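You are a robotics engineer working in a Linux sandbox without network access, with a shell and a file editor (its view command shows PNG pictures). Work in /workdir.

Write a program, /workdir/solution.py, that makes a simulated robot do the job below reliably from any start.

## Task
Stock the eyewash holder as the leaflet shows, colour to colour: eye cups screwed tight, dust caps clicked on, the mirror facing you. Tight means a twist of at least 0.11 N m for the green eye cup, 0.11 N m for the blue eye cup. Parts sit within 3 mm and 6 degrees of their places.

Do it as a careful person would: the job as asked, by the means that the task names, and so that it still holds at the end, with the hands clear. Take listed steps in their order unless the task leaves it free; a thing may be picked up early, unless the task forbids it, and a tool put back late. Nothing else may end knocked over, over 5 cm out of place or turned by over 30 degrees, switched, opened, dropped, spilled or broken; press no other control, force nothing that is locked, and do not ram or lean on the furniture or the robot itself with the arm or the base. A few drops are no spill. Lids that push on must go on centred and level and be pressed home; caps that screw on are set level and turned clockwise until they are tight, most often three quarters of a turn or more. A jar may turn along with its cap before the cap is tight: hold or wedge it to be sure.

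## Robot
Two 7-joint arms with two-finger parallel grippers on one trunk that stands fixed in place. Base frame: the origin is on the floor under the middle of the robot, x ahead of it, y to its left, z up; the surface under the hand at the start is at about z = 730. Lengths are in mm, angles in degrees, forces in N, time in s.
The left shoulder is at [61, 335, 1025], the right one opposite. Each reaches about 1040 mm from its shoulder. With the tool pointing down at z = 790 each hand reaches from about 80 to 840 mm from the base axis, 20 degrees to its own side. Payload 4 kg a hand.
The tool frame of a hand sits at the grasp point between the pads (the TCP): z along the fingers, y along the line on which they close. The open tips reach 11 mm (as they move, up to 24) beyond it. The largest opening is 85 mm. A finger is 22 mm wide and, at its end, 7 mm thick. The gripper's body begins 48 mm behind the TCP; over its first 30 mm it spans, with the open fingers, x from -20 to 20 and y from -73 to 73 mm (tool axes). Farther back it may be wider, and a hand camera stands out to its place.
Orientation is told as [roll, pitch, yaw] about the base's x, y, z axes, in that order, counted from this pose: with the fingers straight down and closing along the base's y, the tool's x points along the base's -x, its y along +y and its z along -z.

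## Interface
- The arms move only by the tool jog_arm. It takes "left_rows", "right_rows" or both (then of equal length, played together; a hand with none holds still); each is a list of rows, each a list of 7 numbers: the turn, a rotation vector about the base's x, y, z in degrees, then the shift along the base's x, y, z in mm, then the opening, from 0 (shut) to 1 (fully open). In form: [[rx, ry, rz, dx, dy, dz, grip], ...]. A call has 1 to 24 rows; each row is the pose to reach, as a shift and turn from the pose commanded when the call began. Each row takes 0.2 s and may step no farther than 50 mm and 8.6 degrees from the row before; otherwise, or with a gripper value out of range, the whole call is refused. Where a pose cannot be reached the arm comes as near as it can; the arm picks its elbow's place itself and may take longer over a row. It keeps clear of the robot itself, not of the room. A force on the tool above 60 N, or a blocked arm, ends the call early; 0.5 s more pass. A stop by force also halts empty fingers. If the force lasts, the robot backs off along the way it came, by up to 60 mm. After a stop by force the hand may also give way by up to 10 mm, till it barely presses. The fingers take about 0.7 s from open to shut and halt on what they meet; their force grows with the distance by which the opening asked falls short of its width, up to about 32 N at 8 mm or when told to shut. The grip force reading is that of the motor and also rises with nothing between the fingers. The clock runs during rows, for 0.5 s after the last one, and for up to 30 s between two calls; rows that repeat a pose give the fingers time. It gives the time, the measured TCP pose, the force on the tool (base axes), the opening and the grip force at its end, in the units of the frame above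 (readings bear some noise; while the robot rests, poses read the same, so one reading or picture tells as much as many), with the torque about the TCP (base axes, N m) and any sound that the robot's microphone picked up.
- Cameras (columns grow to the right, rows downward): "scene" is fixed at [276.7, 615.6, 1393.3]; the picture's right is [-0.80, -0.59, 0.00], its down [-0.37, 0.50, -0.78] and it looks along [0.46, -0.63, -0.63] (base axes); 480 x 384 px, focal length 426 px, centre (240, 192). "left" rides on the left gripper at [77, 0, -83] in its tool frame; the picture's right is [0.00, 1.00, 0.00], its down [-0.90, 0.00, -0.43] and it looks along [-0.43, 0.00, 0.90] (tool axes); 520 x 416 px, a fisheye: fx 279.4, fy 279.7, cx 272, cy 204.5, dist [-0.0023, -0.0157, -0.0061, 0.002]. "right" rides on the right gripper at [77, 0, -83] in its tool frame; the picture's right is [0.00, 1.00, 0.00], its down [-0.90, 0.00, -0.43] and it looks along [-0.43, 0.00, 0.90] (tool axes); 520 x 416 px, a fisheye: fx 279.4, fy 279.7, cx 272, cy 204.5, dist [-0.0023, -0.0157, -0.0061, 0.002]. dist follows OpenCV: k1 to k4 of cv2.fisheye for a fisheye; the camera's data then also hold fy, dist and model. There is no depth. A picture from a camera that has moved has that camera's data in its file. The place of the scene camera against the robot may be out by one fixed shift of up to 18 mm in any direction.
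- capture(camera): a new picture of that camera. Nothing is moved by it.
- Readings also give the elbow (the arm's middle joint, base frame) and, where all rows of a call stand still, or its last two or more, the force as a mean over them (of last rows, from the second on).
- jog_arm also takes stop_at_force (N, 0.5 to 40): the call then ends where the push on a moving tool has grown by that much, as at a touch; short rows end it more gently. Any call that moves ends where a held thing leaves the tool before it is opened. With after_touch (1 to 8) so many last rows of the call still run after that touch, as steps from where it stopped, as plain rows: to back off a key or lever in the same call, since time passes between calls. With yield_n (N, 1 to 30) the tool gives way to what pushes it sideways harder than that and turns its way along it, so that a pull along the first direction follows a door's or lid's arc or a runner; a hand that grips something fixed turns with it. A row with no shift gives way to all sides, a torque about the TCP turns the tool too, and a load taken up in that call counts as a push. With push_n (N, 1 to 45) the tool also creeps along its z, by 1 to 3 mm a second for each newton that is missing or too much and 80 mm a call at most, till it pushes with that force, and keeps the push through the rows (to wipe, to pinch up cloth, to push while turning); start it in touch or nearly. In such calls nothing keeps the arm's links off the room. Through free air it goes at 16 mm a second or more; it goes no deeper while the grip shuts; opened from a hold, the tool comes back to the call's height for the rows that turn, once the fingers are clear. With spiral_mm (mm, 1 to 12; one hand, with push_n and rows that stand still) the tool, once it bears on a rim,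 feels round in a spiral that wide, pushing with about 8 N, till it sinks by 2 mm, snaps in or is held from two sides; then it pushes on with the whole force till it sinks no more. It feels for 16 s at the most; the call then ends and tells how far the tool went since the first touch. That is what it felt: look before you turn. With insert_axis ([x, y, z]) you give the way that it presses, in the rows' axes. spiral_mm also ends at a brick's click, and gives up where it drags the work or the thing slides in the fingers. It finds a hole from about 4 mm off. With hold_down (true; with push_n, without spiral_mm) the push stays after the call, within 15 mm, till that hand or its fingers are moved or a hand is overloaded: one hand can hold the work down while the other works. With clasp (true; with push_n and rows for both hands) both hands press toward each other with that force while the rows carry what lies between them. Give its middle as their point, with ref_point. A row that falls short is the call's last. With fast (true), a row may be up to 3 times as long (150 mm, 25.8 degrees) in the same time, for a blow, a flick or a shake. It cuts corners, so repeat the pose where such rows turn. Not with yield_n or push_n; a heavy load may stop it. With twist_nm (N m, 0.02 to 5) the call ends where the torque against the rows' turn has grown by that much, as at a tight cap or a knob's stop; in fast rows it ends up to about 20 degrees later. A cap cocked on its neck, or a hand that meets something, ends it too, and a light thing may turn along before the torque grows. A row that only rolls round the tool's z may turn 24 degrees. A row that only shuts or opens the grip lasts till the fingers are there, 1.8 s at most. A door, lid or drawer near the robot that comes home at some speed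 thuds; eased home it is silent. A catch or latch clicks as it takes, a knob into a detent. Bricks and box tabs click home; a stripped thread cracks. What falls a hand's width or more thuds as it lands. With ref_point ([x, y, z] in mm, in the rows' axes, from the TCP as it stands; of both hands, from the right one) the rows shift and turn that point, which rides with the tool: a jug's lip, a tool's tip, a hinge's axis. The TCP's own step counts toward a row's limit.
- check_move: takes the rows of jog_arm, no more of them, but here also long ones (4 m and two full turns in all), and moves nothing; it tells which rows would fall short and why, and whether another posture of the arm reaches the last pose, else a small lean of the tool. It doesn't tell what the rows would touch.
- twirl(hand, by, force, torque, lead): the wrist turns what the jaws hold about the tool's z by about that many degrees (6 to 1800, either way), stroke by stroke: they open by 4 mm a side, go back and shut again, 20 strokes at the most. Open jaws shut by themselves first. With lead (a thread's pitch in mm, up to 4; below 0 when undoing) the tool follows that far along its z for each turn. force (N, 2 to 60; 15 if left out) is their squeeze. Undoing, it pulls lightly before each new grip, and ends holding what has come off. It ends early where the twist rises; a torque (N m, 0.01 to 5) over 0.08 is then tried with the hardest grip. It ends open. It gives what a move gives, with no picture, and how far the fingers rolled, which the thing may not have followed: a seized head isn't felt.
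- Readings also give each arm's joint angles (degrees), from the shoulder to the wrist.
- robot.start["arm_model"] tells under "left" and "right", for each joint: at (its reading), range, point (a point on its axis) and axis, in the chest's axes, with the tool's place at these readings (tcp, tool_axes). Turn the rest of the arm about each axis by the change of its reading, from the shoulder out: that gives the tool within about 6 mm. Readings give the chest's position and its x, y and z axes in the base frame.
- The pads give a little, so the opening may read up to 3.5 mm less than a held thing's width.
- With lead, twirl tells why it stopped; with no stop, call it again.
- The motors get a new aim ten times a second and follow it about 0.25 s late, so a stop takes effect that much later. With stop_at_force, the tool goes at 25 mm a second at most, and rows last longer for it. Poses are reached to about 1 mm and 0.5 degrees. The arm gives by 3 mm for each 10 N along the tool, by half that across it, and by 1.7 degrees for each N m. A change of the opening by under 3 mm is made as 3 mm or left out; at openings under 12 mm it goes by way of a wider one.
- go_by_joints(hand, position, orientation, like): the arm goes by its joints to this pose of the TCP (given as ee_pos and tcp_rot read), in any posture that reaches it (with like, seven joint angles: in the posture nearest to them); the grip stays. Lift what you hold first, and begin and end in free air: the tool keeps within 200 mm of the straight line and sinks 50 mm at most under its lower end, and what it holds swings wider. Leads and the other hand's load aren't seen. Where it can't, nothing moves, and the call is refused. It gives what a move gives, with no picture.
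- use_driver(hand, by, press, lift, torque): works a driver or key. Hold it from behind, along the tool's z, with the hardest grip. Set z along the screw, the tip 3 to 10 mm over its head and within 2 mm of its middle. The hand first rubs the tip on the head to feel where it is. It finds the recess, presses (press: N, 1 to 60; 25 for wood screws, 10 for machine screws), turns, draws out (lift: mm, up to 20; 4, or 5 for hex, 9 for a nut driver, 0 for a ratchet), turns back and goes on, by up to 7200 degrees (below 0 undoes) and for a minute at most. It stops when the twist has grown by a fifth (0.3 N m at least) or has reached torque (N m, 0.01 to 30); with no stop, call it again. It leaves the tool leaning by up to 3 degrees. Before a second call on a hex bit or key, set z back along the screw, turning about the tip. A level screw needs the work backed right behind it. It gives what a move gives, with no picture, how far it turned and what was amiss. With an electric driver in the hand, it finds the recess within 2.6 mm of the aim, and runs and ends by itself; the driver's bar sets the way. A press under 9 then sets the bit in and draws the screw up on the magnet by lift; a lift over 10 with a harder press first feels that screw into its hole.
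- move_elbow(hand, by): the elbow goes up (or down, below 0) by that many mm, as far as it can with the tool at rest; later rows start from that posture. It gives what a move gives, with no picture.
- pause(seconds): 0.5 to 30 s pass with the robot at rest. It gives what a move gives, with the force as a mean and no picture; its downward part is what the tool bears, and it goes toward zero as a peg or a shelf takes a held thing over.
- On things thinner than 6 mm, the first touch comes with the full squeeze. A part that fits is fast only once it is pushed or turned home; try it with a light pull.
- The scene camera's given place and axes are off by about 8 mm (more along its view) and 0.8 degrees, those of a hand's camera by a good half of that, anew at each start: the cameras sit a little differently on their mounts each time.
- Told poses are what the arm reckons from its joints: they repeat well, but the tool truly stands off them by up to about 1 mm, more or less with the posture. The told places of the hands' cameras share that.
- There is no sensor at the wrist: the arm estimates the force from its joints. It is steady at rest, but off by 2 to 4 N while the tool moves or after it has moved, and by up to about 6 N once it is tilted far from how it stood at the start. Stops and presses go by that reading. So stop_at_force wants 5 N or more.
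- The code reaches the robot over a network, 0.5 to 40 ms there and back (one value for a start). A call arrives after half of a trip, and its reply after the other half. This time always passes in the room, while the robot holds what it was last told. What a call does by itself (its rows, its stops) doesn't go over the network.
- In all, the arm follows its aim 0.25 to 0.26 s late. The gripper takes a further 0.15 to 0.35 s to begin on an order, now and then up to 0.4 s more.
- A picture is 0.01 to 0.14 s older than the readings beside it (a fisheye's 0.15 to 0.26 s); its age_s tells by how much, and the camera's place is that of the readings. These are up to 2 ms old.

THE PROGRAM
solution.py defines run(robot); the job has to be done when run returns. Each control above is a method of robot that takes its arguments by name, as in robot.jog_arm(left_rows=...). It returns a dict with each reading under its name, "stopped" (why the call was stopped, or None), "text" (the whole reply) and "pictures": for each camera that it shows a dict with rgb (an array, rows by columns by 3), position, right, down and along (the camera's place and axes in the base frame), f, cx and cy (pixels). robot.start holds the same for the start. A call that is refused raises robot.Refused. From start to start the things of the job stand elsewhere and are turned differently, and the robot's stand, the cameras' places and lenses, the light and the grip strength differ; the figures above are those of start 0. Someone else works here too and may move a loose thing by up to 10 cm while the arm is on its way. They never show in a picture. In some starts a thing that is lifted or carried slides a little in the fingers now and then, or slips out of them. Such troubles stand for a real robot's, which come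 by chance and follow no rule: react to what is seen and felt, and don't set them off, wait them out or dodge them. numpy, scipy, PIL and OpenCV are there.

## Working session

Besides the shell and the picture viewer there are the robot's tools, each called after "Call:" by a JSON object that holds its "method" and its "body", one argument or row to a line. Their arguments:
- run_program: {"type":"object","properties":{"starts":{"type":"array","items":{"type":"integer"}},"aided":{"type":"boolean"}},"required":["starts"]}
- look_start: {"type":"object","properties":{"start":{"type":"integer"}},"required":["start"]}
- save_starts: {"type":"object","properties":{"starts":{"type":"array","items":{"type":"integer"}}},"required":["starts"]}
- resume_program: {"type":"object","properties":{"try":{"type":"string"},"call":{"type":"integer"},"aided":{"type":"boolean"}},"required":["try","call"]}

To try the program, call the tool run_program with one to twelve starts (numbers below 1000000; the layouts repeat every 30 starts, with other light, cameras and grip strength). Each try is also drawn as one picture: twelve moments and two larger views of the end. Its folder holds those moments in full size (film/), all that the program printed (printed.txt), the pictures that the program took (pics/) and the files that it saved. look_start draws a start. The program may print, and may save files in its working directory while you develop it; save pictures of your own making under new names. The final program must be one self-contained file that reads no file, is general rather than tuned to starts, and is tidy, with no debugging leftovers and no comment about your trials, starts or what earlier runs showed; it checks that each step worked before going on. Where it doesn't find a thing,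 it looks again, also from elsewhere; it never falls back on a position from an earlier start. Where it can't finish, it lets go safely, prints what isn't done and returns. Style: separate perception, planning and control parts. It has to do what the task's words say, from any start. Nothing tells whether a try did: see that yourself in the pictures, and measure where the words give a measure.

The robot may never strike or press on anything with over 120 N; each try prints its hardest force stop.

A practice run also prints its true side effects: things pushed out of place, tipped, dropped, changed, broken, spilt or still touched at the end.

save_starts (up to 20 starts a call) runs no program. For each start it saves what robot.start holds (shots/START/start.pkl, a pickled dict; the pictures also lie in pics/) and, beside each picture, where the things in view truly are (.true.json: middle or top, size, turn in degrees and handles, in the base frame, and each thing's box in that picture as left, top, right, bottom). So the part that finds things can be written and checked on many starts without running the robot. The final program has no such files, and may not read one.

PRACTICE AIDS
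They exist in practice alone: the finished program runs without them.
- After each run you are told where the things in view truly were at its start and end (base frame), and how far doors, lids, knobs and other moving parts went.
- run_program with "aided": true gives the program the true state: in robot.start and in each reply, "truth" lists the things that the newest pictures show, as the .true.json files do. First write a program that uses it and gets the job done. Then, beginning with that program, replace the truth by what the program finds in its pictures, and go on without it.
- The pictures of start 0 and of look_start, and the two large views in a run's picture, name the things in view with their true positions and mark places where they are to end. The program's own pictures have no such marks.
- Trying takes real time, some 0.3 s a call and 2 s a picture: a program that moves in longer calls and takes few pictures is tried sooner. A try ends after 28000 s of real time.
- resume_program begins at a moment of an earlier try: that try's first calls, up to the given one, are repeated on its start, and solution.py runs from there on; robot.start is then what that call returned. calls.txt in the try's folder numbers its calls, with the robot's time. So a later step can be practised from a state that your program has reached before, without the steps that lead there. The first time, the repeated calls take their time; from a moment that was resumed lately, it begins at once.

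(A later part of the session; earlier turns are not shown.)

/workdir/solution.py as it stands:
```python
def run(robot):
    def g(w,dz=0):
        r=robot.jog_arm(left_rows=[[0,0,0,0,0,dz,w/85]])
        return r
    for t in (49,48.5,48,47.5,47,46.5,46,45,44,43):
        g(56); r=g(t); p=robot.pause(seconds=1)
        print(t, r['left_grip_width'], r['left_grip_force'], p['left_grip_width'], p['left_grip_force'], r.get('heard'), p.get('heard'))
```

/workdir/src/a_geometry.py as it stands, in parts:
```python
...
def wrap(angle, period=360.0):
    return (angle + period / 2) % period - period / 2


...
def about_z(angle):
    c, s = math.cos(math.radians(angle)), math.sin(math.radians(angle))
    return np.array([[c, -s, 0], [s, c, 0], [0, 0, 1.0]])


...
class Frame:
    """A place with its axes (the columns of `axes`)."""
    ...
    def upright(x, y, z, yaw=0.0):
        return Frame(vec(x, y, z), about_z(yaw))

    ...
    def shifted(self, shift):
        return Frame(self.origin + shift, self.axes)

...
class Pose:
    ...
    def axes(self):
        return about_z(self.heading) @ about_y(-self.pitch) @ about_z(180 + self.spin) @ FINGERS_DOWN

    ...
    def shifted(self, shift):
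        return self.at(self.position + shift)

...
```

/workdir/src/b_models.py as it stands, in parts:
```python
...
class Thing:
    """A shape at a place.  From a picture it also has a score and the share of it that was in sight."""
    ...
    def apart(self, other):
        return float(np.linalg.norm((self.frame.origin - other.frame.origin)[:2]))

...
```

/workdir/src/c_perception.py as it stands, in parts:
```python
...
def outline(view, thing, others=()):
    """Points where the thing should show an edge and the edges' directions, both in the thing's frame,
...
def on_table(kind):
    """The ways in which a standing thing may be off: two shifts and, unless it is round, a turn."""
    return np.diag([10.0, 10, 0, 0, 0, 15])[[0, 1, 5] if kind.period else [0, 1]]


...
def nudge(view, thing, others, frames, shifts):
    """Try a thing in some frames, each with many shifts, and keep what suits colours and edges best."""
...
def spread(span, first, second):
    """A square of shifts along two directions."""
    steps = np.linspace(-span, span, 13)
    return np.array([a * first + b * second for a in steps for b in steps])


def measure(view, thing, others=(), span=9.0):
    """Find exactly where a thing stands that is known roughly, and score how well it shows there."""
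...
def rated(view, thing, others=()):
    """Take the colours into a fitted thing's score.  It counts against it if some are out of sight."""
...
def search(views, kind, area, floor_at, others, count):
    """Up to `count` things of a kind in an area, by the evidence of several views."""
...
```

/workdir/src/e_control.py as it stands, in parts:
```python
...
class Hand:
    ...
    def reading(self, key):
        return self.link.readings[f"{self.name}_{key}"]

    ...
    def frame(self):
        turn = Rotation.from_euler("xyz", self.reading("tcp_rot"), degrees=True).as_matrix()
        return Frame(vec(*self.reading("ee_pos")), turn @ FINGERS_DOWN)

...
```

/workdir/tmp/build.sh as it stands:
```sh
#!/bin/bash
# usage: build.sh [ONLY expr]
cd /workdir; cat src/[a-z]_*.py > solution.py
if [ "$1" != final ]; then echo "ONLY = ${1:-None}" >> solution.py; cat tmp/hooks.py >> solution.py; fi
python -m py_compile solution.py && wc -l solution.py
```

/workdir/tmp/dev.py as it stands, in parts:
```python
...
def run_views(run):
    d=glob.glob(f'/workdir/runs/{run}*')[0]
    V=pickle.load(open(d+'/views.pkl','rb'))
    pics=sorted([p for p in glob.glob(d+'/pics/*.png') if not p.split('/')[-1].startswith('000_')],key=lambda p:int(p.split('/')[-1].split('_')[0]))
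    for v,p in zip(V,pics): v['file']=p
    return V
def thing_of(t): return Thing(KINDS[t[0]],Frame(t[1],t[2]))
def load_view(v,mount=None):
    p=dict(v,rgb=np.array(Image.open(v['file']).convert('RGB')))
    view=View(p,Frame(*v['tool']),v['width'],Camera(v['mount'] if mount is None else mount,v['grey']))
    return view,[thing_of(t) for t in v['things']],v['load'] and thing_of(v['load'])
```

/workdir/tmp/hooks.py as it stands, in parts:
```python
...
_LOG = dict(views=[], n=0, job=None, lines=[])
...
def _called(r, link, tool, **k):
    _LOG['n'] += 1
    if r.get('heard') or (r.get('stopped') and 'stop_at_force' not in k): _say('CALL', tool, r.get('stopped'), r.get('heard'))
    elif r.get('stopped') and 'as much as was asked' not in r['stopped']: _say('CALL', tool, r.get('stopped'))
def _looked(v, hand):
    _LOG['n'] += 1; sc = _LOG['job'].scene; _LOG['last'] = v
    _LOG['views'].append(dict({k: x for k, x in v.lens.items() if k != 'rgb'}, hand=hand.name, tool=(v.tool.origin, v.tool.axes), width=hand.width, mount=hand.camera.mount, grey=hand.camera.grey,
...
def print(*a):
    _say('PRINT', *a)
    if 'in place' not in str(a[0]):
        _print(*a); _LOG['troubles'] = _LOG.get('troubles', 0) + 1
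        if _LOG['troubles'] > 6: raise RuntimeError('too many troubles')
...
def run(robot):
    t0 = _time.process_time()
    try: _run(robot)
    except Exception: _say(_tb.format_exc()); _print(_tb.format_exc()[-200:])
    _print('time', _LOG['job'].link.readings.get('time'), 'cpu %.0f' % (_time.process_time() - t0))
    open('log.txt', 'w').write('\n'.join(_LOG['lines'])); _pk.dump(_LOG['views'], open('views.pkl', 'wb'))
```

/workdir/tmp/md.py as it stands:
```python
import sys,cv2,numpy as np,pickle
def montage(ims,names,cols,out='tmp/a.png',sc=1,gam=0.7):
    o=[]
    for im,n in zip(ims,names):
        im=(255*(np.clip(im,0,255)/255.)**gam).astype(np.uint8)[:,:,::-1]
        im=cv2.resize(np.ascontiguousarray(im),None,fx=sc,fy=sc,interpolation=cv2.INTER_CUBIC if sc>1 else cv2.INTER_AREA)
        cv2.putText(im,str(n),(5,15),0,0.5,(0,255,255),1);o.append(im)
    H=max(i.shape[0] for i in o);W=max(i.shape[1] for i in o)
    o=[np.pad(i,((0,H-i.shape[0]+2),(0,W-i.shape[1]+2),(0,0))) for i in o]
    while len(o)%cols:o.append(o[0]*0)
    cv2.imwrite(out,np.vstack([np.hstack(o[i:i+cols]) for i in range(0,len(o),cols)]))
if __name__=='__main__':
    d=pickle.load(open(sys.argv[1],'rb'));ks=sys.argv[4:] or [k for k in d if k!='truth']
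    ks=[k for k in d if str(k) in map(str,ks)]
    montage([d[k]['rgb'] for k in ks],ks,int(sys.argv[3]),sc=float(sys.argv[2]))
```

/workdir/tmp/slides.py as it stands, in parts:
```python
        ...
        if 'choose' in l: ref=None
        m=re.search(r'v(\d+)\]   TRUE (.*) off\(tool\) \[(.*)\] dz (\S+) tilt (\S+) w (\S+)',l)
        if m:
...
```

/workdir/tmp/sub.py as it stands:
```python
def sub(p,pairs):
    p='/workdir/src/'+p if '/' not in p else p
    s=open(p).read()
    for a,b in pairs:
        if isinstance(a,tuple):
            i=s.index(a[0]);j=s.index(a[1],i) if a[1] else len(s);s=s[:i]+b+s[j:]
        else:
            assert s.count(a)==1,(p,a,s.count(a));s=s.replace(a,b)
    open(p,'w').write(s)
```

```bash
cd /workdir; for d in runs/021_*; do echo $d; grep -B7 "PRINT.*fell short" $d/log.txt | head -8| cut -c1-220; done
```

```text
runs/021_start0
[177 t=463 v30]   screw (772.0, False) [ 597.1 -123.   906.4]
[178 t=464 v30]   grip right 0 -> 34.3
[179 t=466 v30]   feel right False target [ 597.1 -123.   931.4] at [ 596.8 -122.6  932.2] F [-0.1, -0.5, 0.6]
[180 t=467 v30]   grip left 70 -> 70.0
[181 t=468 v30] PRINT blue eye cup: it does not screw tight.
[185 t=480 v30]   feel right True target [ 722.7 -120.4  754.7] at [ 723.2 -120.2  771.3] F [0.8, 0.1, 2.5]
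[186 t=481 v30]   grip right 48 -> 47.5
[188 t=486 v30] PRINT Clearing the right hand: the right arm fell short.
runs/021_start1
[500 t=766 v86]   follow pink pod True score 0.58 sight 1.00 [545.5 417.3 734. ] d [0.1 0. ] yaw -88.0
[500 t=766 v86]   follow eye pad pack True score 0.66 sight 1.00 [603.8 397.1 734. ] d [-0.2 -0.5] yaw -88.1
[500 t=766 v86]   follow pink pod True score 0.59 sight 1.00 [547.3 367.5 734. ] d [2.1 0.1] yaw -88.0
[502 t=770 v86]   feel left False target [543.7 366.4 805.6] at [542.9 366.6 805.6] F [2.1, -1.0, 1.2]
[508 t=775 v87]   bring miss [0.3 0.3] cmd-meas [ 0.2  0.4 -0.2]
[509 t=776 v87]   grip left 0 -> 17.6
[511 t=778 v88]   TRUE pink pod off(tool) [-0.5 -0.2 -0.2] dz -0.0 tilt 0 w 17.6
[513 t=782 v88] PRINT pink pod 2: the left arm fell short.
runs/021_start16
runs/021_start2
runs/021_start21
[414 t=662 v75]   inhand score 0.33 sight 0.78 foot [-1.  -0.   0.4] pads [-0.7  0.   0.5] swing -0.3
[414 t=662 v75]   follow holder False score 0.28 sight 0.33 [580.6  18.5 730. ] d [0. 0.] yaw -90.2
[414 t=662 v75] PRINT yellow pod 1: its place is not to be seen.
[417 t=669 v75]   feel right True target [725.3  71.6 787.5] at [725.1  71.4 802.7] F [0.8, 0.9, 0.8]
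[418 t=670 v75]   grip right 26 -> 26.4
[438 t=696 v81] survey [('holder', [581.0, 18.0], -90, 1.0), ('green bottle', [599.0, 130.0], -90, 1.0), ('blue bottle', [598.0, -93.0], -90, 1.0), ('green eye cup', [599.0, 129.0], -90, 1.0), ('blue eye cup', [597.0, -9
[438 t=696 v81] choose yellow pod [728.4  74.5 730. ] Transfer(hand='left', pitch=25, take=135, put=135, cost=5.693732245587466)
[439 t=702 v81] PRINT yellow pod 1: the left arm fell short.
runs/021_start28
runs/021_start4
[408 t=648 v74]   follow pink pod True score 0.52 sight 1.00 [642.2 289.3 734. ] d [-2.1  1.4] yaw -82.2
[408 t=648 v74]   follow eye pad pack True score 0.82 sight 1.00 [697.8 324.8 734. ] d [-0.7  0.8] yaw -82.2
[408 t=648 v74]   follow pink pod True score 0.70 sight 1.00 [594.9 282.6 734. ] d [-0.3  1.4] yaw -82.2
[410 t=652 v74]   feel left False target [590.1 280.6 805.8] at [590.5 280.5 805.5] F [0.3, -0.3, 0.0]
[415 t=656 v75]   bring miss [ 0.2 -0.1] cmd-meas [ 0.  -0.1  0.4]
[416 t=657 v75]   grip left 0 -> 17.7
[418 t=658 v76]   TRUE pink pod off(tool) [ 0.2 -0.2  0.2] dz -0.1 tilt 0 w 17.7
[420 t=663 v76] PRINT pink pod 1: the left arm fell short.
runs/021_start5
[464 t=720 v88]   follow pink pod True score 0.66 sight 1.00 [567.6 372.3 734. ] d [ 0.3 -0.1] yaw -89.6
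[464 t=720 v88]   follow eye pad pack True score 0.80 sight 1.00 [625.6 350.7 734. ] d [ 0.2 -0.1] yaw -89.6
[464 t=720 v88]   follow pink pod True score 0.62 sight 1.00 [568.  322.6 734. ] d [ 3.1 -0.5] yaw -89.6
[466 t=724 v88]   feel left False target [564.3 321.6 805.6] at [563.6 321.9 805.1] F [-0.7, 1.1, 0.8]
[472 t=729 v89]   bring miss [-0.4 -0.3] cmd-meas [0.1 0.4 0.2]
[473 t=730 v89]   grip left 0 -> 17.6
[475 t=731 v90]   TRUE pink pod off(tool) [ 0.1 -0.3  0.2] dz -0.2 tilt 0 w 17.6
[477 t=736 v90] PRINT pink pod 2: the left arm fell short.
```

```bash
cd /workdir; cat > tmp/t_hold.py <<'E'
exec(open('/workdir/tmp/dev.py').read())
rows=[]
for run in sys.argv[1:]:
    V=run_views(run)
    for i,v in enumerate(V):
        if v['grey'] is None or not v['truth'] or not v['load'] or v['load'][0]=='holder': continue
        view,things,load=load_view(v)
        h=things[0]; t=[t for t in v['truth'] if 'holder' in t['name']]
        if not t: continue
        if np.linalg.norm((h.frame.origin-load.frame.origin)[:2])>190: continue
        others=[t for t in things[1:] if t.kind is not TRAY]+[load]
        frames = [Frame(h.frame.origin, about_z(turn) @ h.frame.axes) for turn in (-3,0,3)]
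        n=nudge(view,h,others,frames,spread(9,*np.eye(3)[:2]))
        f=fit(view,n,on_table(HOLDER),others); r=rated(view,f,others)
        npts=len(outline(view,f,others)[0])
        e=f.frame.origin[:2]-t[0]['centre'][:2]
        # score at a wrong place
        w=Thing(HOLDER,Frame.upright(*(h.frame.origin+[25,-30,0]),h.frame.yaw+8)); wf=measure(view,w,others); wf2=fit(view,wf,on_table(HOLDER),others)
        print(run[4:],i,load.kind.name,'z%.0f'%load.frame.origin[2],'edge %.2f rated %.2f sight %.2f n %d merit %.2f'%(f.score,r.score,f.in_sight,npts,r.merit),e.round(1),'%.1f'%wrap(f.frame.yaw-t[0]['yaw']),'| wrong %.2f %.2f'%(wf2.score,wf.score))
E
export OMP_NUM_THREADS=1; (python tmp/t_hold.py 021_start2/ 021_start16 > tmp/o1.txt &  python tmp/t_hold.py 021_start21 021_start1/ > tmp/o2.txt; wait); cat tmp/o1.txt tmp/o2.txt | awk '{for(i=1;i<=NF;i++) if($i=="merit" && $(i+1)<0.33) print}' | cut -c1-150; cat tmp/o1.txt tmp/o2.txt | wc -l
```

```text
start21 19 green bottle z850 edge 0.80 rated 0.46 sight 0.35 n 130 merit 0.23 [-0.6  0.2] -0.3 | wrong 0.22 0.02
start21 25 blue bottle z850 edge 0.80 rated 0.51 sight 0.30 n 116 merit 0.20 [-0.4  0.3] -0.3 | wrong 0.15 0.02
start21 26 blue bottle z787 edge 0.87 rated 0.59 sight 0.31 n 109 merit 0.24 [-1.   0.2] -0.3 | wrong 0.14 0.02
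start21 35 blue bottle z730 edge 0.89 rated 0.52 sight 0.21 n 19 merit 0.12 [-0.8  1.8] -0.4 | wrong 0.90 0.06
start21 36 blue bottle z850 edge 0.79 rated 0.51 sight 0.34 n 127 merit 0.25 [-0.2  0.6] -0.3 | wrong 0.16 0.02
start21 37 blue bottle z788 edge 0.88 rated 0.60 sight 0.33 n 116 merit 0.27 [-0.7  0.5] -0.3 | wrong 0.14 0.01
start21 74 yellow pod z851 edge 0.77 rated 0.25 sight 0.33 n 130 merit 0.11 [-0.8  0.1] -0.3 | wrong 0.09 0.00
start21 75 yellow pod z772 edge 0.76 rated 0.28 sight 0.33 n 123 merit 0.13 [-1.1 -0.2] -0.3 | wrong 0.15 0.01
start21 96 yellow pod z730 edge 1.00 rated 0.68 sight 0.17 n 14 merit 0.10 [-0.9  3.7] -0.3 | wrong 0.07 0.02
start21 98 yellow pod z771 edge 0.74 rated 0.58 sight 0.37 n 141 merit 0.32 [-1. -0.] -0.2 | wrong 0.13 0.01
start21 104 yellow pod z772 edge 0.75 rated 0.28 sight 0.51 n 175 merit 0.23 [-0.8 -0.2] -0.3 | wrong 0.11 0.01
28Traceback (most recent call last):
  File "/workdir/tmp/t_hold.py", line 4, in <module>
    V=run_views(run)
  File "<string>", line 34, in run_views
NotADirectoryError: [Errno 20] Not a directory: '/workdir/runs/021_start2/log.txt/views.pkl'
Traceback (most recent call last):
  File "/workdir/tmp/t_hold.py", line 4, in <module>
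    V=run_views(run)
  File "<string>", line 34, in run_views
NotADirectoryError: [Errno 20] Not a directory: '/workdir/runs/021_start1/log.txt/views.pkl'
```

```bash
cd /workdir; sed -i "s#d=glob.glob(f'/workdir/runs/{run}\*')\[0\]#d=sorted(glob.glob(f'/workdir/runs/{run}*'))[0]#" tmp/dev.py; export OMP_NUM_THREADS=1; (python tmp/t_hold.py 021_start2 021_start16 021_start0 021_start4 > tmp/o1.txt &  python tmp/t_hold.py 021_start21 021_start1 021_start5 021_start28 > tmp/o2.txt; wait); cat tmp/o1.txt tmp/o2.txt | awk '{for(i=1;i<=NF;i++) if($i=="edge" && $(i+1)<0.66) print}' | cut -c1-150; cat tmp/o1.txt tmp/o2.txt | wc -l;  cat tmp/o1.txt tmp/o2.txt | awk '{for(i=1;i<=NF;i++) if($i=="n" && $(i+1)<100) print}' | cut -c1-150; echo; cat tmp/o1.txt tmp/o2.txt | awk '{if($(NF-1)>0.35) print}' | cut -c1-150
```

```text
start2 121 eye pad pack z773 edge 0.65 rated 0.48 sight 0.31 n 121 merit 0.20 [-1.1  0.8] 0.3 | wrong 0.20 0.01
start2 132 eye pad pack z773 edge 0.61 rated 0.51 sight 0.37 n 141 merit 0.28 [-1.5  0.5] 0.4 | wrong 0.12 0.01
start16 136 eye pad pack z773 edge 0.64 rated 0.40 sight 0.32 n 116 merit 0.18 [ 0.5 -1.1] 0.3 | wrong 0.10 0.02
start1 97 pink pod z730 edge 0.59 rated 0.48 sight 0.63 n 210 merit 0.48 [-1.1 -0.1] 0.1 | wrong 0.15 0.02
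start1 116 eye pad pack z851 edge 0.64 rated 0.43 sight 0.46 n 181 merit 0.32 [-1.1  0.8] 0.0 | wrong 0.11 0.01
start1 117 eye pad pack z773 edge 0.60 rated 0.41 sight 0.33 n 125 merit 0.19 [-1.2  0.4] 0.0 | wrong 0.12 0.01
start1 118 eye pad pack z773 edge 0.60 rated 0.40 sight 0.35 n 124 merit 0.20 [-1.3  0.2] -0.1 | wrong 0.12 0.01
start1 119 eye pad pack z773 edge 0.56 rated 0.39 sight 0.33 n 123 merit 0.18 [-1.3  0.1] -0.1 | wrong 0.08 0.01
start28 29 blue bottle z730 edge 0.00 rated 0.00 sight 0.00 n 7 merit 0.00 [ 0.1 -0.4] 0.0 | wrong 0.00 0.00
start28 40 blue bottle z730 edge 0.00 rated 0.00 sight 0.00 n 8 merit 0.00 [-0.5 -0.3] 0.2 | wrong 0.00 0.00
start28 115 pink pod z773 edge 0.64 rated 0.57 sight 0.58 n 249 merit 0.55 [-1.1  0.8] 0.1 | wrong 0.13 0.01
262
start2 27 blue bottle z730 edge 0.87 rated 0.41 sight 0.22 n 24 merit 0.10 [-0.8  1.3] 0.3 | wrong 0.22 0.10
start16 63 yellow pod z729 edge 0.92 rated 0.64 sight 0.22 n 19 merit 0.15 [-0.9 -2.3] 0.4 | wrong 0.14 0.07
start16 74 yellow pod z730 edge 0.93 rated 0.56 sight 0.20 n 18 merit 0.11 [-0.8 -1.9] 0.5 | wrong 0.16 0.07
start16 125 eye pad pack z773 edge 0.66 rated 0.36 sight 0.27 n 91 merit 0.12 [ 0.6 -1.3] 0.4 | wrong 0.15 0.01
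start0 39 blue eye cup z730 edge 0.85 rated 0.57 sight 0.19 n 26 merit 0.10 [-8.6 -2.9] 0.2 | wrong 0.26 0.10
start21 35 blue bottle z730 edge 0.89 rated 0.52 sight 0.21 n 19 merit 0.12 [-0.8  1.8] -0.4 | wrong 0.90 0.06
start21 96 yellow pod z730 edge 1.00 rated 0.68 sight 0.17 n 14 merit 0.10 [-0.9  3.7] -0.3 | wrong 0.07 0.02
start28 20 blue bottle z788 edge 0.75 rated 0.40 sight 0.25 n 94 merit 0.12 [-0.6 -0.5] 0.2 | wrong 0.16 0.01
start28 29 blue bottle z730 edge 0.00 rated 0.00 sight 0.00 n 7 merit 0.00 [ 0.1 -0.4] 0.0 | wrong 0.00 0.00
start28 30 blue bottle z850 edge 0.81 rated 0.50 sight 0.26 n 95 merit 0.16 [-0.5 -0.3] 0.2 | wrong 0.14 0.01
start28 31 blue bottle z788 edge 0.81 rated 0.37 sight 0.24 n 87 merit 0.10 [-0.8 -0.4] 0.2 | wrong 0.16 0.01
start28 40 blue bottle z730 edge 0.00 rated 0.00 sight 0.00 n 8 merit 0.00 [-0.5 -0.3] 0.2 | wrong 0.00 0.00
start28 41 blue bottle z850 edge 0.82 rated 0.45 sight 0.24 n 96 merit 0.12 [-0.3 -0.5] 0.2 | wrong 0.15 0.01
start28 42 blue bottle z788 edge 0.82 rated 0.40 sight 0.24 n 89 merit 0.11 [-0.8 -0.3] 0.2 | wrong 0.15 0.01

start21 35 blue bottle z730 edge 0.89 rated 0.52 sight 0.21 n 19 merit 0.12 [-0.8  1.8] -0.4 | wrong 0.90 0.06
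```

```bash
cd /workdir; python - <<'E'
import sys; sys.path.insert(0,'tmp')
from sub import sub
sub('/workdir/tmp/hooks.py',[("""    _LOG['n'] += 1
    if r.get('heard')""","""    _LOG['n'] += 1
    for h in _LOG['job'].hands.values() if hasattr(_LOG['job'], 'hands') else ():
        if f'{h.name}_rows' in k or k.get('hand') == h.name:
            _LOG.setdefault('joints', []).append(f"{_LOG['n']} {tool[:3]} {h.name} {h.frame.origin.round()} {vec(*h.reading('tcp_rot')).round()} J {vec(*h.reading('joint angles')).round()} E {vec(*h.reading('elbow')).round()}")
    if r.get('heard')"""),
("""    open('log.txt', 'w')""","""    open('joints.txt', 'w').write('\\n'.join(_LOG.get('joints', [])))
    open('log.txt', 'w')""")])
E
tmp/build.sh "range(4)"; sed -n 1,3p runs/021_start4/log.txt | cut -c1-300
```

```text
1880 solution.py
[11 t=27 v2] calibrate 3 [-3.1  2.4 -4.3 -0.6 -0.4 -0.1] misfit 0.13
[20 t=36 v5] calibrate 3 [ 0.4  1.   0.6  0.3  0.3 -0.4] misfit 0.09
[20 t=36 v5] survey [('holder', [673.0, -47.0], -15, 1.0), ('green bottle', [831.0, 180.0], -90, 0.58), ('blue bottle', [731.0, -253.0], -98, 0.57), ('mirror', [759.0, 338.0], -82, 0.69), ('yellow pod', [549.0, -309.0], -98, 0.63), ('yellow pod', [591.0, -365.0], -98, 0.62), ('yellow pod', [542.0, -
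```

Call:
{"method": "run_program", "body": {
  "starts": [4]
}}

```text
start 4: the program ran to its end; ended at 388 s after 183 calls; force stops 0; side effects: none; picture: runs/024_start4/film.png
truly, at the start (base frame, mm): eyewash holder middle [672.0, -47.0, 786.0], turned -15.0 degrees; green eyewash bottle middle [831.0, 181.0, 795.0], turned 132.0 degrees; pink pod middle [595.0, 283.0, 775.0], turned -82.0 degrees; pink pod middle [588.0, 332.0, 775.0], turned -82.0 degrees; pink pod middle [644.0, 290.0, 775.0], turned -82.0 degrees; pink pod middle [637.0, 339.0, 775.0], turned -82.0 degrees; eye pad pack middle [698.0, 325.0, 765.0], turned -82.0 degrees; blue eyewash bottle middle [729.0, -253.0, 799.0], turned 113.0 degrees; yellow pod middle [547.0, -309.0, 775.0], turned -98.0 degrees; yellow pod middle [540.0, -359.0, 775.0], turned -98.0 degrees; yellow pod middle [597.0, -316.0, 775.0], turned -98.0 degrees; yellow pod middle [589.0, -366.0, 775.0], turned -98.0 degrees; eye pad pack middle [650.0, -353.0, 765.0], turned -98.0 degrees; mirror middle [756.0, 338.0, 793.0], turned -82.0 degrees; green eye cup middle [685.0, 225.0, 755.0], turned -82.0 degrees; green dust cap middle [612.0, 219.0, 743.0], turned -82.0 degrees
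truly, at the end (base frame, mm): eyewash holder middle [581.0, -16.0, 786.0], turned -90.0 degrees; green eyewash bottle middle [597.0, 96.0, 803.0], turned 147.0 degrees; pink pod middle [595.0, 283.0, 775.0], turned -82.0 degrees; pink pod middle [588.0, 332.0, 775.0], turned -82.0 degrees; pink pod middle [644.0, 290.0, 775.0], turned -82.0 degrees; pink pod middle [637.0, 339.0, 775.0], turned -82.0 degrees; eye pad pack middle [698.0, 325.0, 765.0], turned -82.0 degrees; blue eyewash bottle middle [598.0, -128.0, 803.0], turned 122.0 degrees; yellow pod middle [547.0, -309.0, 775.0], turned -98.0 degrees; yellow pod middle [540.0, -359.0, 775.0], turned -98.0 degrees; yellow pod middle [597.0, -316.0, 775.0], turned -98.0 degrees; yellow pod middle [589.0, -366.0, 775.0], turned -98.0 degrees; eye pad pack middle [650.0, -353.0, 765.0], turned -98.0 degrees; mirror middle [756.0, 338.0, 793.0], turned -82.0 degrees; green eye cup middle [597.0, 96.0, 875.0], turned -74.0 degrees; green dust cap middle [612.0, 219.0, 743.0], turned -82.0 degrees
The holder is stocked.
time 387.6 cpu 14
```

```bash
cd /workdir; grep left runs/024_start4/joints.txt | sed 's/\. / /g; s/\.\]/]/g; s/  */ /g; s/left //' | awk 'NR<5 || /^(1[0-9][0-9]) /' | head -60
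```

```text
1 go_ [ 520 330 1050] [ -0 15 -180] J [-42 18 -56 94 20 61 -18] E [ 150 421 1426]
3 jog [ 580 51 1040] [ -0 20 -180] J [ 9 34 -45 74 40 70 -57] E [ 290 301 1376]
6 jog [ 689 271 1020] [ 0 32 180] J [-21 32 -45 87 44 44 -39] E [ 264 416 1382]
9 jog [ 520 330 1051] [ -0 15 180] J [-44 19 -59 94 22 62 -20] E [ 151 429 1424]
101 jog [685 224 804] [ -0 -0 158] J [ 6 58 -8 59 8 64 8] E [ 413 298 1251]
102 jog [685 224 773] [ -0 -0 158] J [ 6 60 -8 60 8 60 8] E [ 422 297 1237]
105 jog [686 223 773] [ -0 -0 158] J [ 6 60 -8 60 8 61 8] E [ 422 296 1236]
106 jog [687 223 773] [ -0 -0 158] J [ 6 60 -8 60 8 61 8] E [ 423 296 1235]
107 jog [686 224 773] [ -0 -0 158] J [ 6 60 -8 60 8 61 8] E [ 422 297 1236]
108 jog [687 223 773] [ -0 -0 158] J [ 6 60 -8 60 8 61 8] E [ 423 296 1235]
109 jog [687 223 773] [ -0 -0 158] J [ 6 60 -8 60 8 61 8] E [ 423 296 1235]
112 jog [686 223 793] [ -0 -0 158] J [ 6 58 -8 59 8 63 8] E [ 417 297 1246]
113 jog [598 97 953] [ -0 -0 165] J [ 20 42 -7 61 5 77 -12] E [ 328 239 1336]
116 jog [597 96 922] [ -0 -0 165] J [ 20 44 -7 65 5 72 -12] E [ 335 236 1329]
117 jog [597 96 924] [ -0 -0 165] J [ 20 44 -7 65 5 72 -12] E [ 334 236 1330]
120 jog [597 96 907] [ -0 0 166] J [ 20 44 -7 67 6 69 -13] E [ 336 235 1327]
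121 jog [596 96 907] [ 0 -0 165] J [ 20 44 -7 67 5 70 -12] E [ 338 237 1326]
122 jog [597 96 907] [ 0 -0 165] J [ 20 44 -7 66 5 70 -12] E [ 339 236 1326]
123 jog [596 96 907] [ 0 -0 165] J [ 20 44 -7 67 5 70 -12] E [ 338 237 1326]
124 jog [597 95 907] [ 0 -0 165] J [ 20 44 -7 66 5 70 -12] E [ 339 236 1325]
125 jog [597 96 907] [ 0 -0 165] J [ 20 44 -7 66 5 70 -12] E [ 339 236 1326]
126 jog [597 96 899] [ 0 0 165] J [ 20 45 -7 67 5 68 -12] E [ 340 236 1324]
132 twi [597 96 894] [ 0 0 31] J [ 8 49 -34 66 26 72 108] E [ 375 292 1301]
133 jog [597 96 894] [ 0 0 31] J [ 8 49 -34 66 26 72 108] E [ 375 292 1301]
134 jog [597 97 896] [ 0 -0 31] J [ 8 49 -34 67 26 72 108] E [ 373 293 1304]
135 jog [597 96 895] [ 0 -0 31] J [ 8 49 -34 67 26 71 108] E [ 373 293 1303]
139 jog [597 96 894] [ 0 -0 31] J [ 8 49 -34 67 26 71 108] E [ 374 293 1303]
140 jog [597 95 945] [ 0 -0 31] J [ 8 46 -34 62 25 78 110] E [ 360 293 1317]
143 jog [ 520 330 1051] [ 0 15 -180] J [-5 11 -6 95 2 59 -2] E [ 139 342 1438]
166 jog [534 18 906] [-39 -28 42] J [ 41 29 -2 122 126 23 -15] E [ 217 202 1393]
167 jog [ 540 -102 850] [ 0 -58 -25] J [ 56 46 4 116 146 41 9] E [ 238 81 1314]
168 jog [ 599 -129 810] [ -0 -58 -25] J [ 52 55 5 104 149 37 9] E [ 275 61 1267]
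169 jog [ 598 -129 810] [ -0 -58 -25] J [ 52 55 5 104 149 37 8] E [ 275 61 1266]
174 jog [ 599 -129 811] [ -0 -58 -25] J [ 52 55 5 104 149 37 8] E [ 276 62 1266]
175 jog [ 540 -102 853] [ -0 -58 -25] J [ 55 46 4 116 146 41 9] E [ 238 83 1315]
176 jog [ 541 -101 849] [ 0 -58 -26] J [ 55 47 4 116 146 42 9] E [ 239 80 1312]
181 jog [526 210 994] [-21 17 120] J [ 3 12 -17 111 16 32 26] E [ 142 331 1438]
182 jog [ 520 330 1050] [ 0 15 180] J [-5 11 -6 95 1 59 -1] E [ 140 342 1438]
```

```bash
cd /workdir; cat > tmp/t_grasp.py <<'E'
exec(open('/workdir/tmp/dev.py').read())
for run in sys.argv[1:]:
    V=run_views(run)
    L=open(glob.glob(f'/workdir/runs/{run}/log.txt')[0]).read().split('\n')
    for n,l in enumerate(L):
        if 'bring miss' in l and n+1<len(L) and re.search(r'grip \w+ 0 ->',L[n+1]):
            i=int(re.search(r' v(\d+)\]',l).group(1)); v=V[i]
            view,things,load=load_view(v)
            p=min([t for t in things if t.kind not in (TRAY,HOLDER)],key=lambda t:np.linalg.norm((t.frame.out(UP*t.kind.height*.7)-view.tool.origin)))
            others=[t for t in things if t is not p and t.kind is not TRAY]
            m=measure(view,p,others,span=3); f=fit(view,m,on_table(p.kind),others)
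            w=measure(view,Thing(p.kind,p.frame.shifted(view.tool.axes[:,0]*[1,1,0]*-14)),others,span=3)
            print(p.kind.name.replace(' ','_'),run[4:],i,'score %.2f edge %.2f sight %.2f merit %.2f'%(m.score,f.score,m.in_sight,m.merit),'d %.1f'%m.apart(p),'wrong %.2f'%w.score, L[n+1].split()[-1])
E
export OMP_NUM_THREADS=1; (python tmp/t_grasp.py 021_start2 021_start16 021_start0 021_start4 > tmp/o1.txt &  python tmp/t_grasp.py 021_start21 021_start1 021_start5 021_start28 > tmp/o2.txt; wait); cat tmp/o1.txt tmp/o2.txt | python -c "
import sys,collections,numpy as np
D=collections.defaultdict(list)
for l in sys.stdin:
    w=l.split(); D[w[0]].append([float(w[i]) for i in (4,6,8,10,12,14)])
    if float(w[10])<0.25: print(l.strip())
np.set_printoptions(suppress=True,precision=2)
for k,v in D.items(): print(k,len(v),np.min(v,0),np.max(v,0))
"
```

```text
blue_dust_cap start2 50 score 0.17 edge 0.66 sight 1.00 merit 0.17 d 0.6 wrong 0.06 42.1
green_dust_cap start1 36 score 0.22 edge 0.37 sight 1.00 merit 0.22 d 0.4 wrong 0.07 42.0
green_eye_cup start5 21 score 0.00 edge 0.03 sight 1.00 merit 0.00 d 4.9 wrong 0.00 0.0
green_bottle 8 [0.34 0.55 0.94 0.34 0.2  0.01] [0.51 0.74 1.   0.51 0.7  0.09]
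blue_bottle 12 [0.4  0.59 0.94 0.4  0.1  0.02] [0.53 0.78 1.   0.53 0.7  0.08]
green_eye_cup 9 [0.   0.03 1.   0.   0.1  0.  ] [0.5  0.54 1.   0.5  4.9  0.22]
blue_eye_cup 8 [0.42 0.55 1.   0.42 0.2  0.11] [0.52 0.64 1.   0.52 1.   0.23]
green_dust_cap 8 [0.22 0.37 1.   0.22 0.2  0.05] [0.49 0.71 1.   0.49 1.   0.12]
blue_dust_cap 7 [0.17 0.54 1.   0.17 0.2  0.04] [0.51 0.68 1.   0.51 1.2  0.13]
mirror 8 [0.37 0.36 1.   0.37 0.2  0.27] [0.68 0.7  1.   0.68 1.5  0.58]
yellow_pod 34 [0.41 0.68 1.   0.41 0.1  0.  ] [0.68 0.86 1.   0.68 0.6  0.13]
pink_pod 23 [0.45 0.56 1.   0.45 0.1  0.01] [0.67 0.81 1.   0.67 0.6  0.18]
eye_pad_pack 10 [0.4  0.41 1.   0.4  0.6  0.07] [0.73 0.73 1.   0.73 3.   0.22]
```

```bash
cd /workdir; grep -h "screw" runs/02[14]*/log.txt | cut -c1-120; grep -h twirl runs/021_start0/calls.txt; grep -A1 -B1 twirl runs/021_start0/calls.txt | head -30
```

```text
[131 t=253 v24]   screw (702.0, True) [598.3 103.  893.5]
[176 t=390 v30]   screw (682.0, False) [ 595.2 -123.4  894.6]
[177 t=463 v30]   screw (772.0, False) [ 597.1 -123.   906.4]
[181 t=468 v30] PRINT blue eye cup: it does not screw tight.
[239 t=616 v41]   screw (682.0, True) [ 594.9 -123.4  895.2]
[154 t=274 v27]   screw (702.0, True) [597.5 132.  894.6]
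[199 t=405 v33]   screw (723.0, True) [598.9 -92.7 896.6]
[123 t=246 v24]   screw (702.0, True) [598.1 110.4 893. ]
[164 t=373 v30]   screw (711.0, True) [ 601.8 -112.6  897.3]
[162 t=295 v35]   screw (692.0, True) [618.2 133.8 895.7]
[206 t=426 v41]   screw (711.0, True) [619.5 -88.2 894.2]
[222 t=360 v45]   screw (702.0, True) [597.9 129.4 894.5]
[267 t=488 v51]   screw (711.0, True) [597.3 -93.  894.8]
[260 t=420 v53]   screw (702.0, True) [597.1 -17.3 894.9]
[133 t=250 v24]   screw (692.0, True) [597.9  95.7 896.2]
[175 t=366 v30]   screw (682.0, True) [ 599.7 -126.1  896.6]
[156 t=279 v32]   screw (702.0, True) [597.2 116.3 894.9]
[200 t=398 v38]   screw (682.0, True) [ 597.1 -107.2  894.1]
[132 t=252 v24]   screw (703.0, True) [596.9  96.  893.8]
[170 t=365 v30]   screw (682.0, True) [ 597.6 -127.8  896.3]
131 252.9 s twirl
176 390.4 s twirl
177 463.4 s twirl
239 615.7 s twirl
130 194.1 s jog_arm
131 252.9 s twirl
132 254.2 s jog_arm
--
175 315.8 s jog_arm
176 390.4 s twirl
177 463.4 s twirl
178 464.1 s jog_arm
--
238 557.1 s jog_arm
239 615.7 s twirl
240 617.3 s jog_arm
```

```bash
cd /workdir; grep -n "choose yellow\|TRUE yellow\|yellow pod . is\|inhand" runs/021_start28/log.txt | sed -n '/choose yellow/,$p' | cut -c1-170 | head -36; cat tmp/slides.py
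```

```text
175:[366 t=548 v68] choose yellow pod [ 545.9 -506.   734. ] Transfer(hand='right', pitch=18, take=120, put=120, cost=5.984019910348674)
184:[377 t=564 v71]   TRUE yellow pod off(tool) [ 0.3 -0.6  0.1] dz 0.0 tilt 1 w 17.7
185:[382 t=571 v72]   TRUE yellow pod off(tool) [ 0.  -0.3 -0.3] dz 0.3 tilt 1 w 17.7
186:[382 t=571 v72]   inhand score 0.43 sight 0.70 foot [-0.1 -0.  -0.2] pads [ 0.  -0.  -0.1] swing -0.1
188:[385 t=574 v73]   TRUE yellow pod off(tool) [-0.4 -0.5  0.1] dz -0.2 tilt 0 w 17.7
189:[385 t=574 v73]   inhand score 0.40 sight 0.72 foot [-1.  -0.   1.5] pads [-0.9 -0.   1.5] swing -0.0
196:[396 t=587 v74] PRINT The yellow pod 1 is in place.
197:[396 t=587 v74] choose yellow pod [ 543.8 -456.4  734. ] Transfer(hand='right', pitch=25, take=60, put=60, cost=np.float64(4.614468918235879))
206:[410 t=602 v77]   TRUE yellow pod off(tool) [-0.8 -0.6 -0.2] dz -0.1 tilt 1 w 17.7
207:[414 t=608 v78]   TRUE yellow pod off(tool) [-1.6 -0.7  2.2] dz -2.7 tilt 0 w 17.7
208:[414 t=608 v78]   inhand score 0.47 sight 0.74 foot [-0.  -0.   0.3] pads [ 0.3 -0.   0.4] swing -0.3
210:[417 t=610 v79]   TRUE yellow pod off(tool) [-1.3  0.   1.5] dz -1.9 tilt 0 w 17.7
211:[417 t=610 v79]   inhand score 0.43 sight 0.74 foot [-1.2 -0.   1.5] pads [-0.7 -0.   1.6] swing -0.4
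218:[424 t=619 v80] PRINT The yellow pod 2 is in place.
219:[424 t=619 v80] choose yellow pod [ 593.9 -454.6  734. ] Transfer(hand='right', pitch=18, take=90, put=90, cost=np.float64(8.569883733051448))
227:[434 t=630 v83]   TRUE yellow pod off(tool) [-0.2 -0.7 -0.1] dz -0.0 tilt 0 w 18.0
228:[438 t=636 v84]   TRUE yellow pod off(tool) [-0.4 -0.6 -0.1] dz 0.0 tilt 0 w 18.0
229:[438 t=636 v84]   inhand score 0.52 sight 0.72 foot [-0.1  0.   0.2] pads [0.2 0.  0.3] swing -0.3
231:[441 t=639 v85]   TRUE yellow pod off(tool) [-0.6 -0.1  0.3] dz -0.5 tilt 0 w 18.0
232:[441 t=639 v85]   inhand score 0.42 sight 0.72 foot [-0.9 -0.   0.9] pads [-0.6 -0.   1. ] swing -0.2
239:[451 t=650 v86] PRINT The yellow pod 3 is in place.
240:[451 t=650 v86] choose yellow pod [ 595.5 -504.5  734. ] Transfer(hand='right', pitch=18, take=90, put=90, cost=np.float64(7.386210838006039))
246:[465 t=665 v89]   TRUE yellow pod off(tool) [-0.7 -0.6 -0.1] dz -0.1 tilt 0 w 18.0
247:[469 t=671 v90]   TRUE yellow pod off(tool) [-0.3 -0.3 -0.1] dz -0.0 tilt 1 w 17.7
248:[469 t=671 v90]   inhand score 0.40 sight 0.72 foot [ 0.5  0.  -1.2] pads [ 0.7  0.  -1.1] swing -0.2
250:[472 t=674 v91]   TRUE yellow pod off(tool) [-1.3 -0.7 -0.2] dz -0.2 tilt 1 w 17.7
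251:[472 t=674 v91]   inhand score 0.44 sight 0.72 foot [-0.9  0.   0.1] pads [-1.  -0.   0.1] swing 0.0
258:[482 t=685 v92] PRINT The yellow pod 4 is in place.
270:[502 t=708 v96]   inhand score 0.48 sight 0.78 foot [-0.4 -0.   1.3] pads [-0.3 -0.   1.3] swing -0.1
273:[505 t=711 v97]   inhand score 0.44 sight 0.78 foot [-0.7 -0.   1. ] pads [-0.6 -0.   1.1] swing -0.2
290:[533 t=745 v102]   inhand score 0.43 sight 0.74 foot [-0.2  0.   0.6] pads [-0.6  0.   0.5] swing 0.3
293:[536 t=748 v103]   inhand score 0.41 sight 0.74 foot [-1.2 -0.   2.1] pads [-1.6  0.   2. ] swing 0.4
310:[564 t=783 v108]   inhand score 0.39 sight 0.75 foot [-0.5  0.   1.5] pads [-0.4  0.   1.6] swing -0.0
313:[567 t=786 v109]   inhand score 0.36 sight 0.75 foot [-0.3 -0.   1.2] pads [-0.1  0.   1.3] swing -0.2
329:[596 t=820 v114]   inhand score 0.42 sight 0.81 foot [-1.  -0.   0.2] pads [-0.7 -0.   0.4] swing -0.3
332:[599 t=823 v115]   inhand score 0.42 sight 0.81 foot [-1.4  0.   0.8] pads [-1.  -0.   1.1] swing -0.4
import sys,re,glob,numpy as np
for d in sorted(glob.glob(f'/workdir/runs/{sys.argv[1]}*')):
    ref=None;out=[];n=0
    for l in open(d+'/log.txt'):
        if 'choose' in l: ref=None
        m=re.search(r'v(\d+)\]   TRUE (.*) off\(tool\) \[(.*)\] dz (\S+) tilt (\S+) w (\S+)',l)
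        if m:
            o=np.array(m[3].split(),float)
            if ref is None: ref=o;n+=1;w0=m[6]
            elif np.linalg.norm(o-ref)>1.8 or float(m[5])>1: out.append(f'  v{m[1]} {m[2]} {(o-ref).round(1)} dz {m[4]} tilt {m[5]} w {w0}>{m[6]}')
    print(d[-11:],n,'carries');print('\n'.join(out))
```

```bash
cd /workdir; cat > tmp/t_yaw.py <<'E'
exec(open('/workdir/tmp/dev.py').read())
for run in sys.argv[1:]:
    V=run_views(run); prev=None
    for i,v in enumerate(V):
        if v['load'] and 'pod' in v['load'][0] and v['truth']:
            th=thing_of(v['load']); t=min(v['truth'],key=lambda t: np.linalg.norm(vec(*t['centre'])-th.middle))
            print(i,'%.0f'%wrap(t['yaw']-th.frame.yaw,180),end=' | ')
            prev=th
        elif prev is not None and v['truth']:
            t=min([t for t in v['truth'] if 'pod' in t['name']],key=lambda t: np.linalg.norm(vec(*t['centre'])-prev.middle)); print('end',t['yaw']); prev=None
E
python tmp/t_yaw.py 021_start28 021_start16 021_start2
```

```text
71 0 | 72 -0 | 73 -0 | end -90.0
77 -0 | 78 4 | 79 4 | end -87.0
83 0 | 84 1 | 85 1 | end -89.0
89 0 | 90 16 | 91 16 | end -75.0
95 -0 | 96 -0 | 97 -0 | end -89.0
101 0 | 102 0 | 103 -0 | end -90.0
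107 0 | 108 0 | 109 0 | end -90.0
113 -0 | 114 -0 | 115 -0 | end -90.0
52 1 | 53 1 | 54 1 | end -89.0
63 1 | 64 0 | 65 0 | end -89.0
74 1 | 75 1 | 76 1 | end -89.0
80 0 | 81 0 | 82 -0 | 83 -0 | end -90.0
87 0 | 88 -0 | 89 -0 | end -90.0
93 0 | 94 0 | 95 0 | end -90.0
99 -1 | 100 -0 | 101 -0 | end -89.0
105 -0 | 106 -0 | 107 -0 | end -89.0
111 -1 | 112 -0 | 113 -0 | end -90.0
117 -1 | 118 -0 | 119 -0 | end -90.0
63 -1 | 64 -1 | 65 -1 | end -89.0
69 -0 | 70 -0 | 71 -0 | end -90.0
75 -0 | 76 -0 | 77 -0 | end -90.0
81 -1 | 82 -0 | 83 -0 | end -90.0
87 0 | 88 -0 | 89 -0 | end -90.0
93 0 | 94 0 | 95 0 | end -90.0
99 0 | 100 -0 | 101 0 | end -91.0
105 0 | 106 -0 | 107 -0 | end -89.0
```

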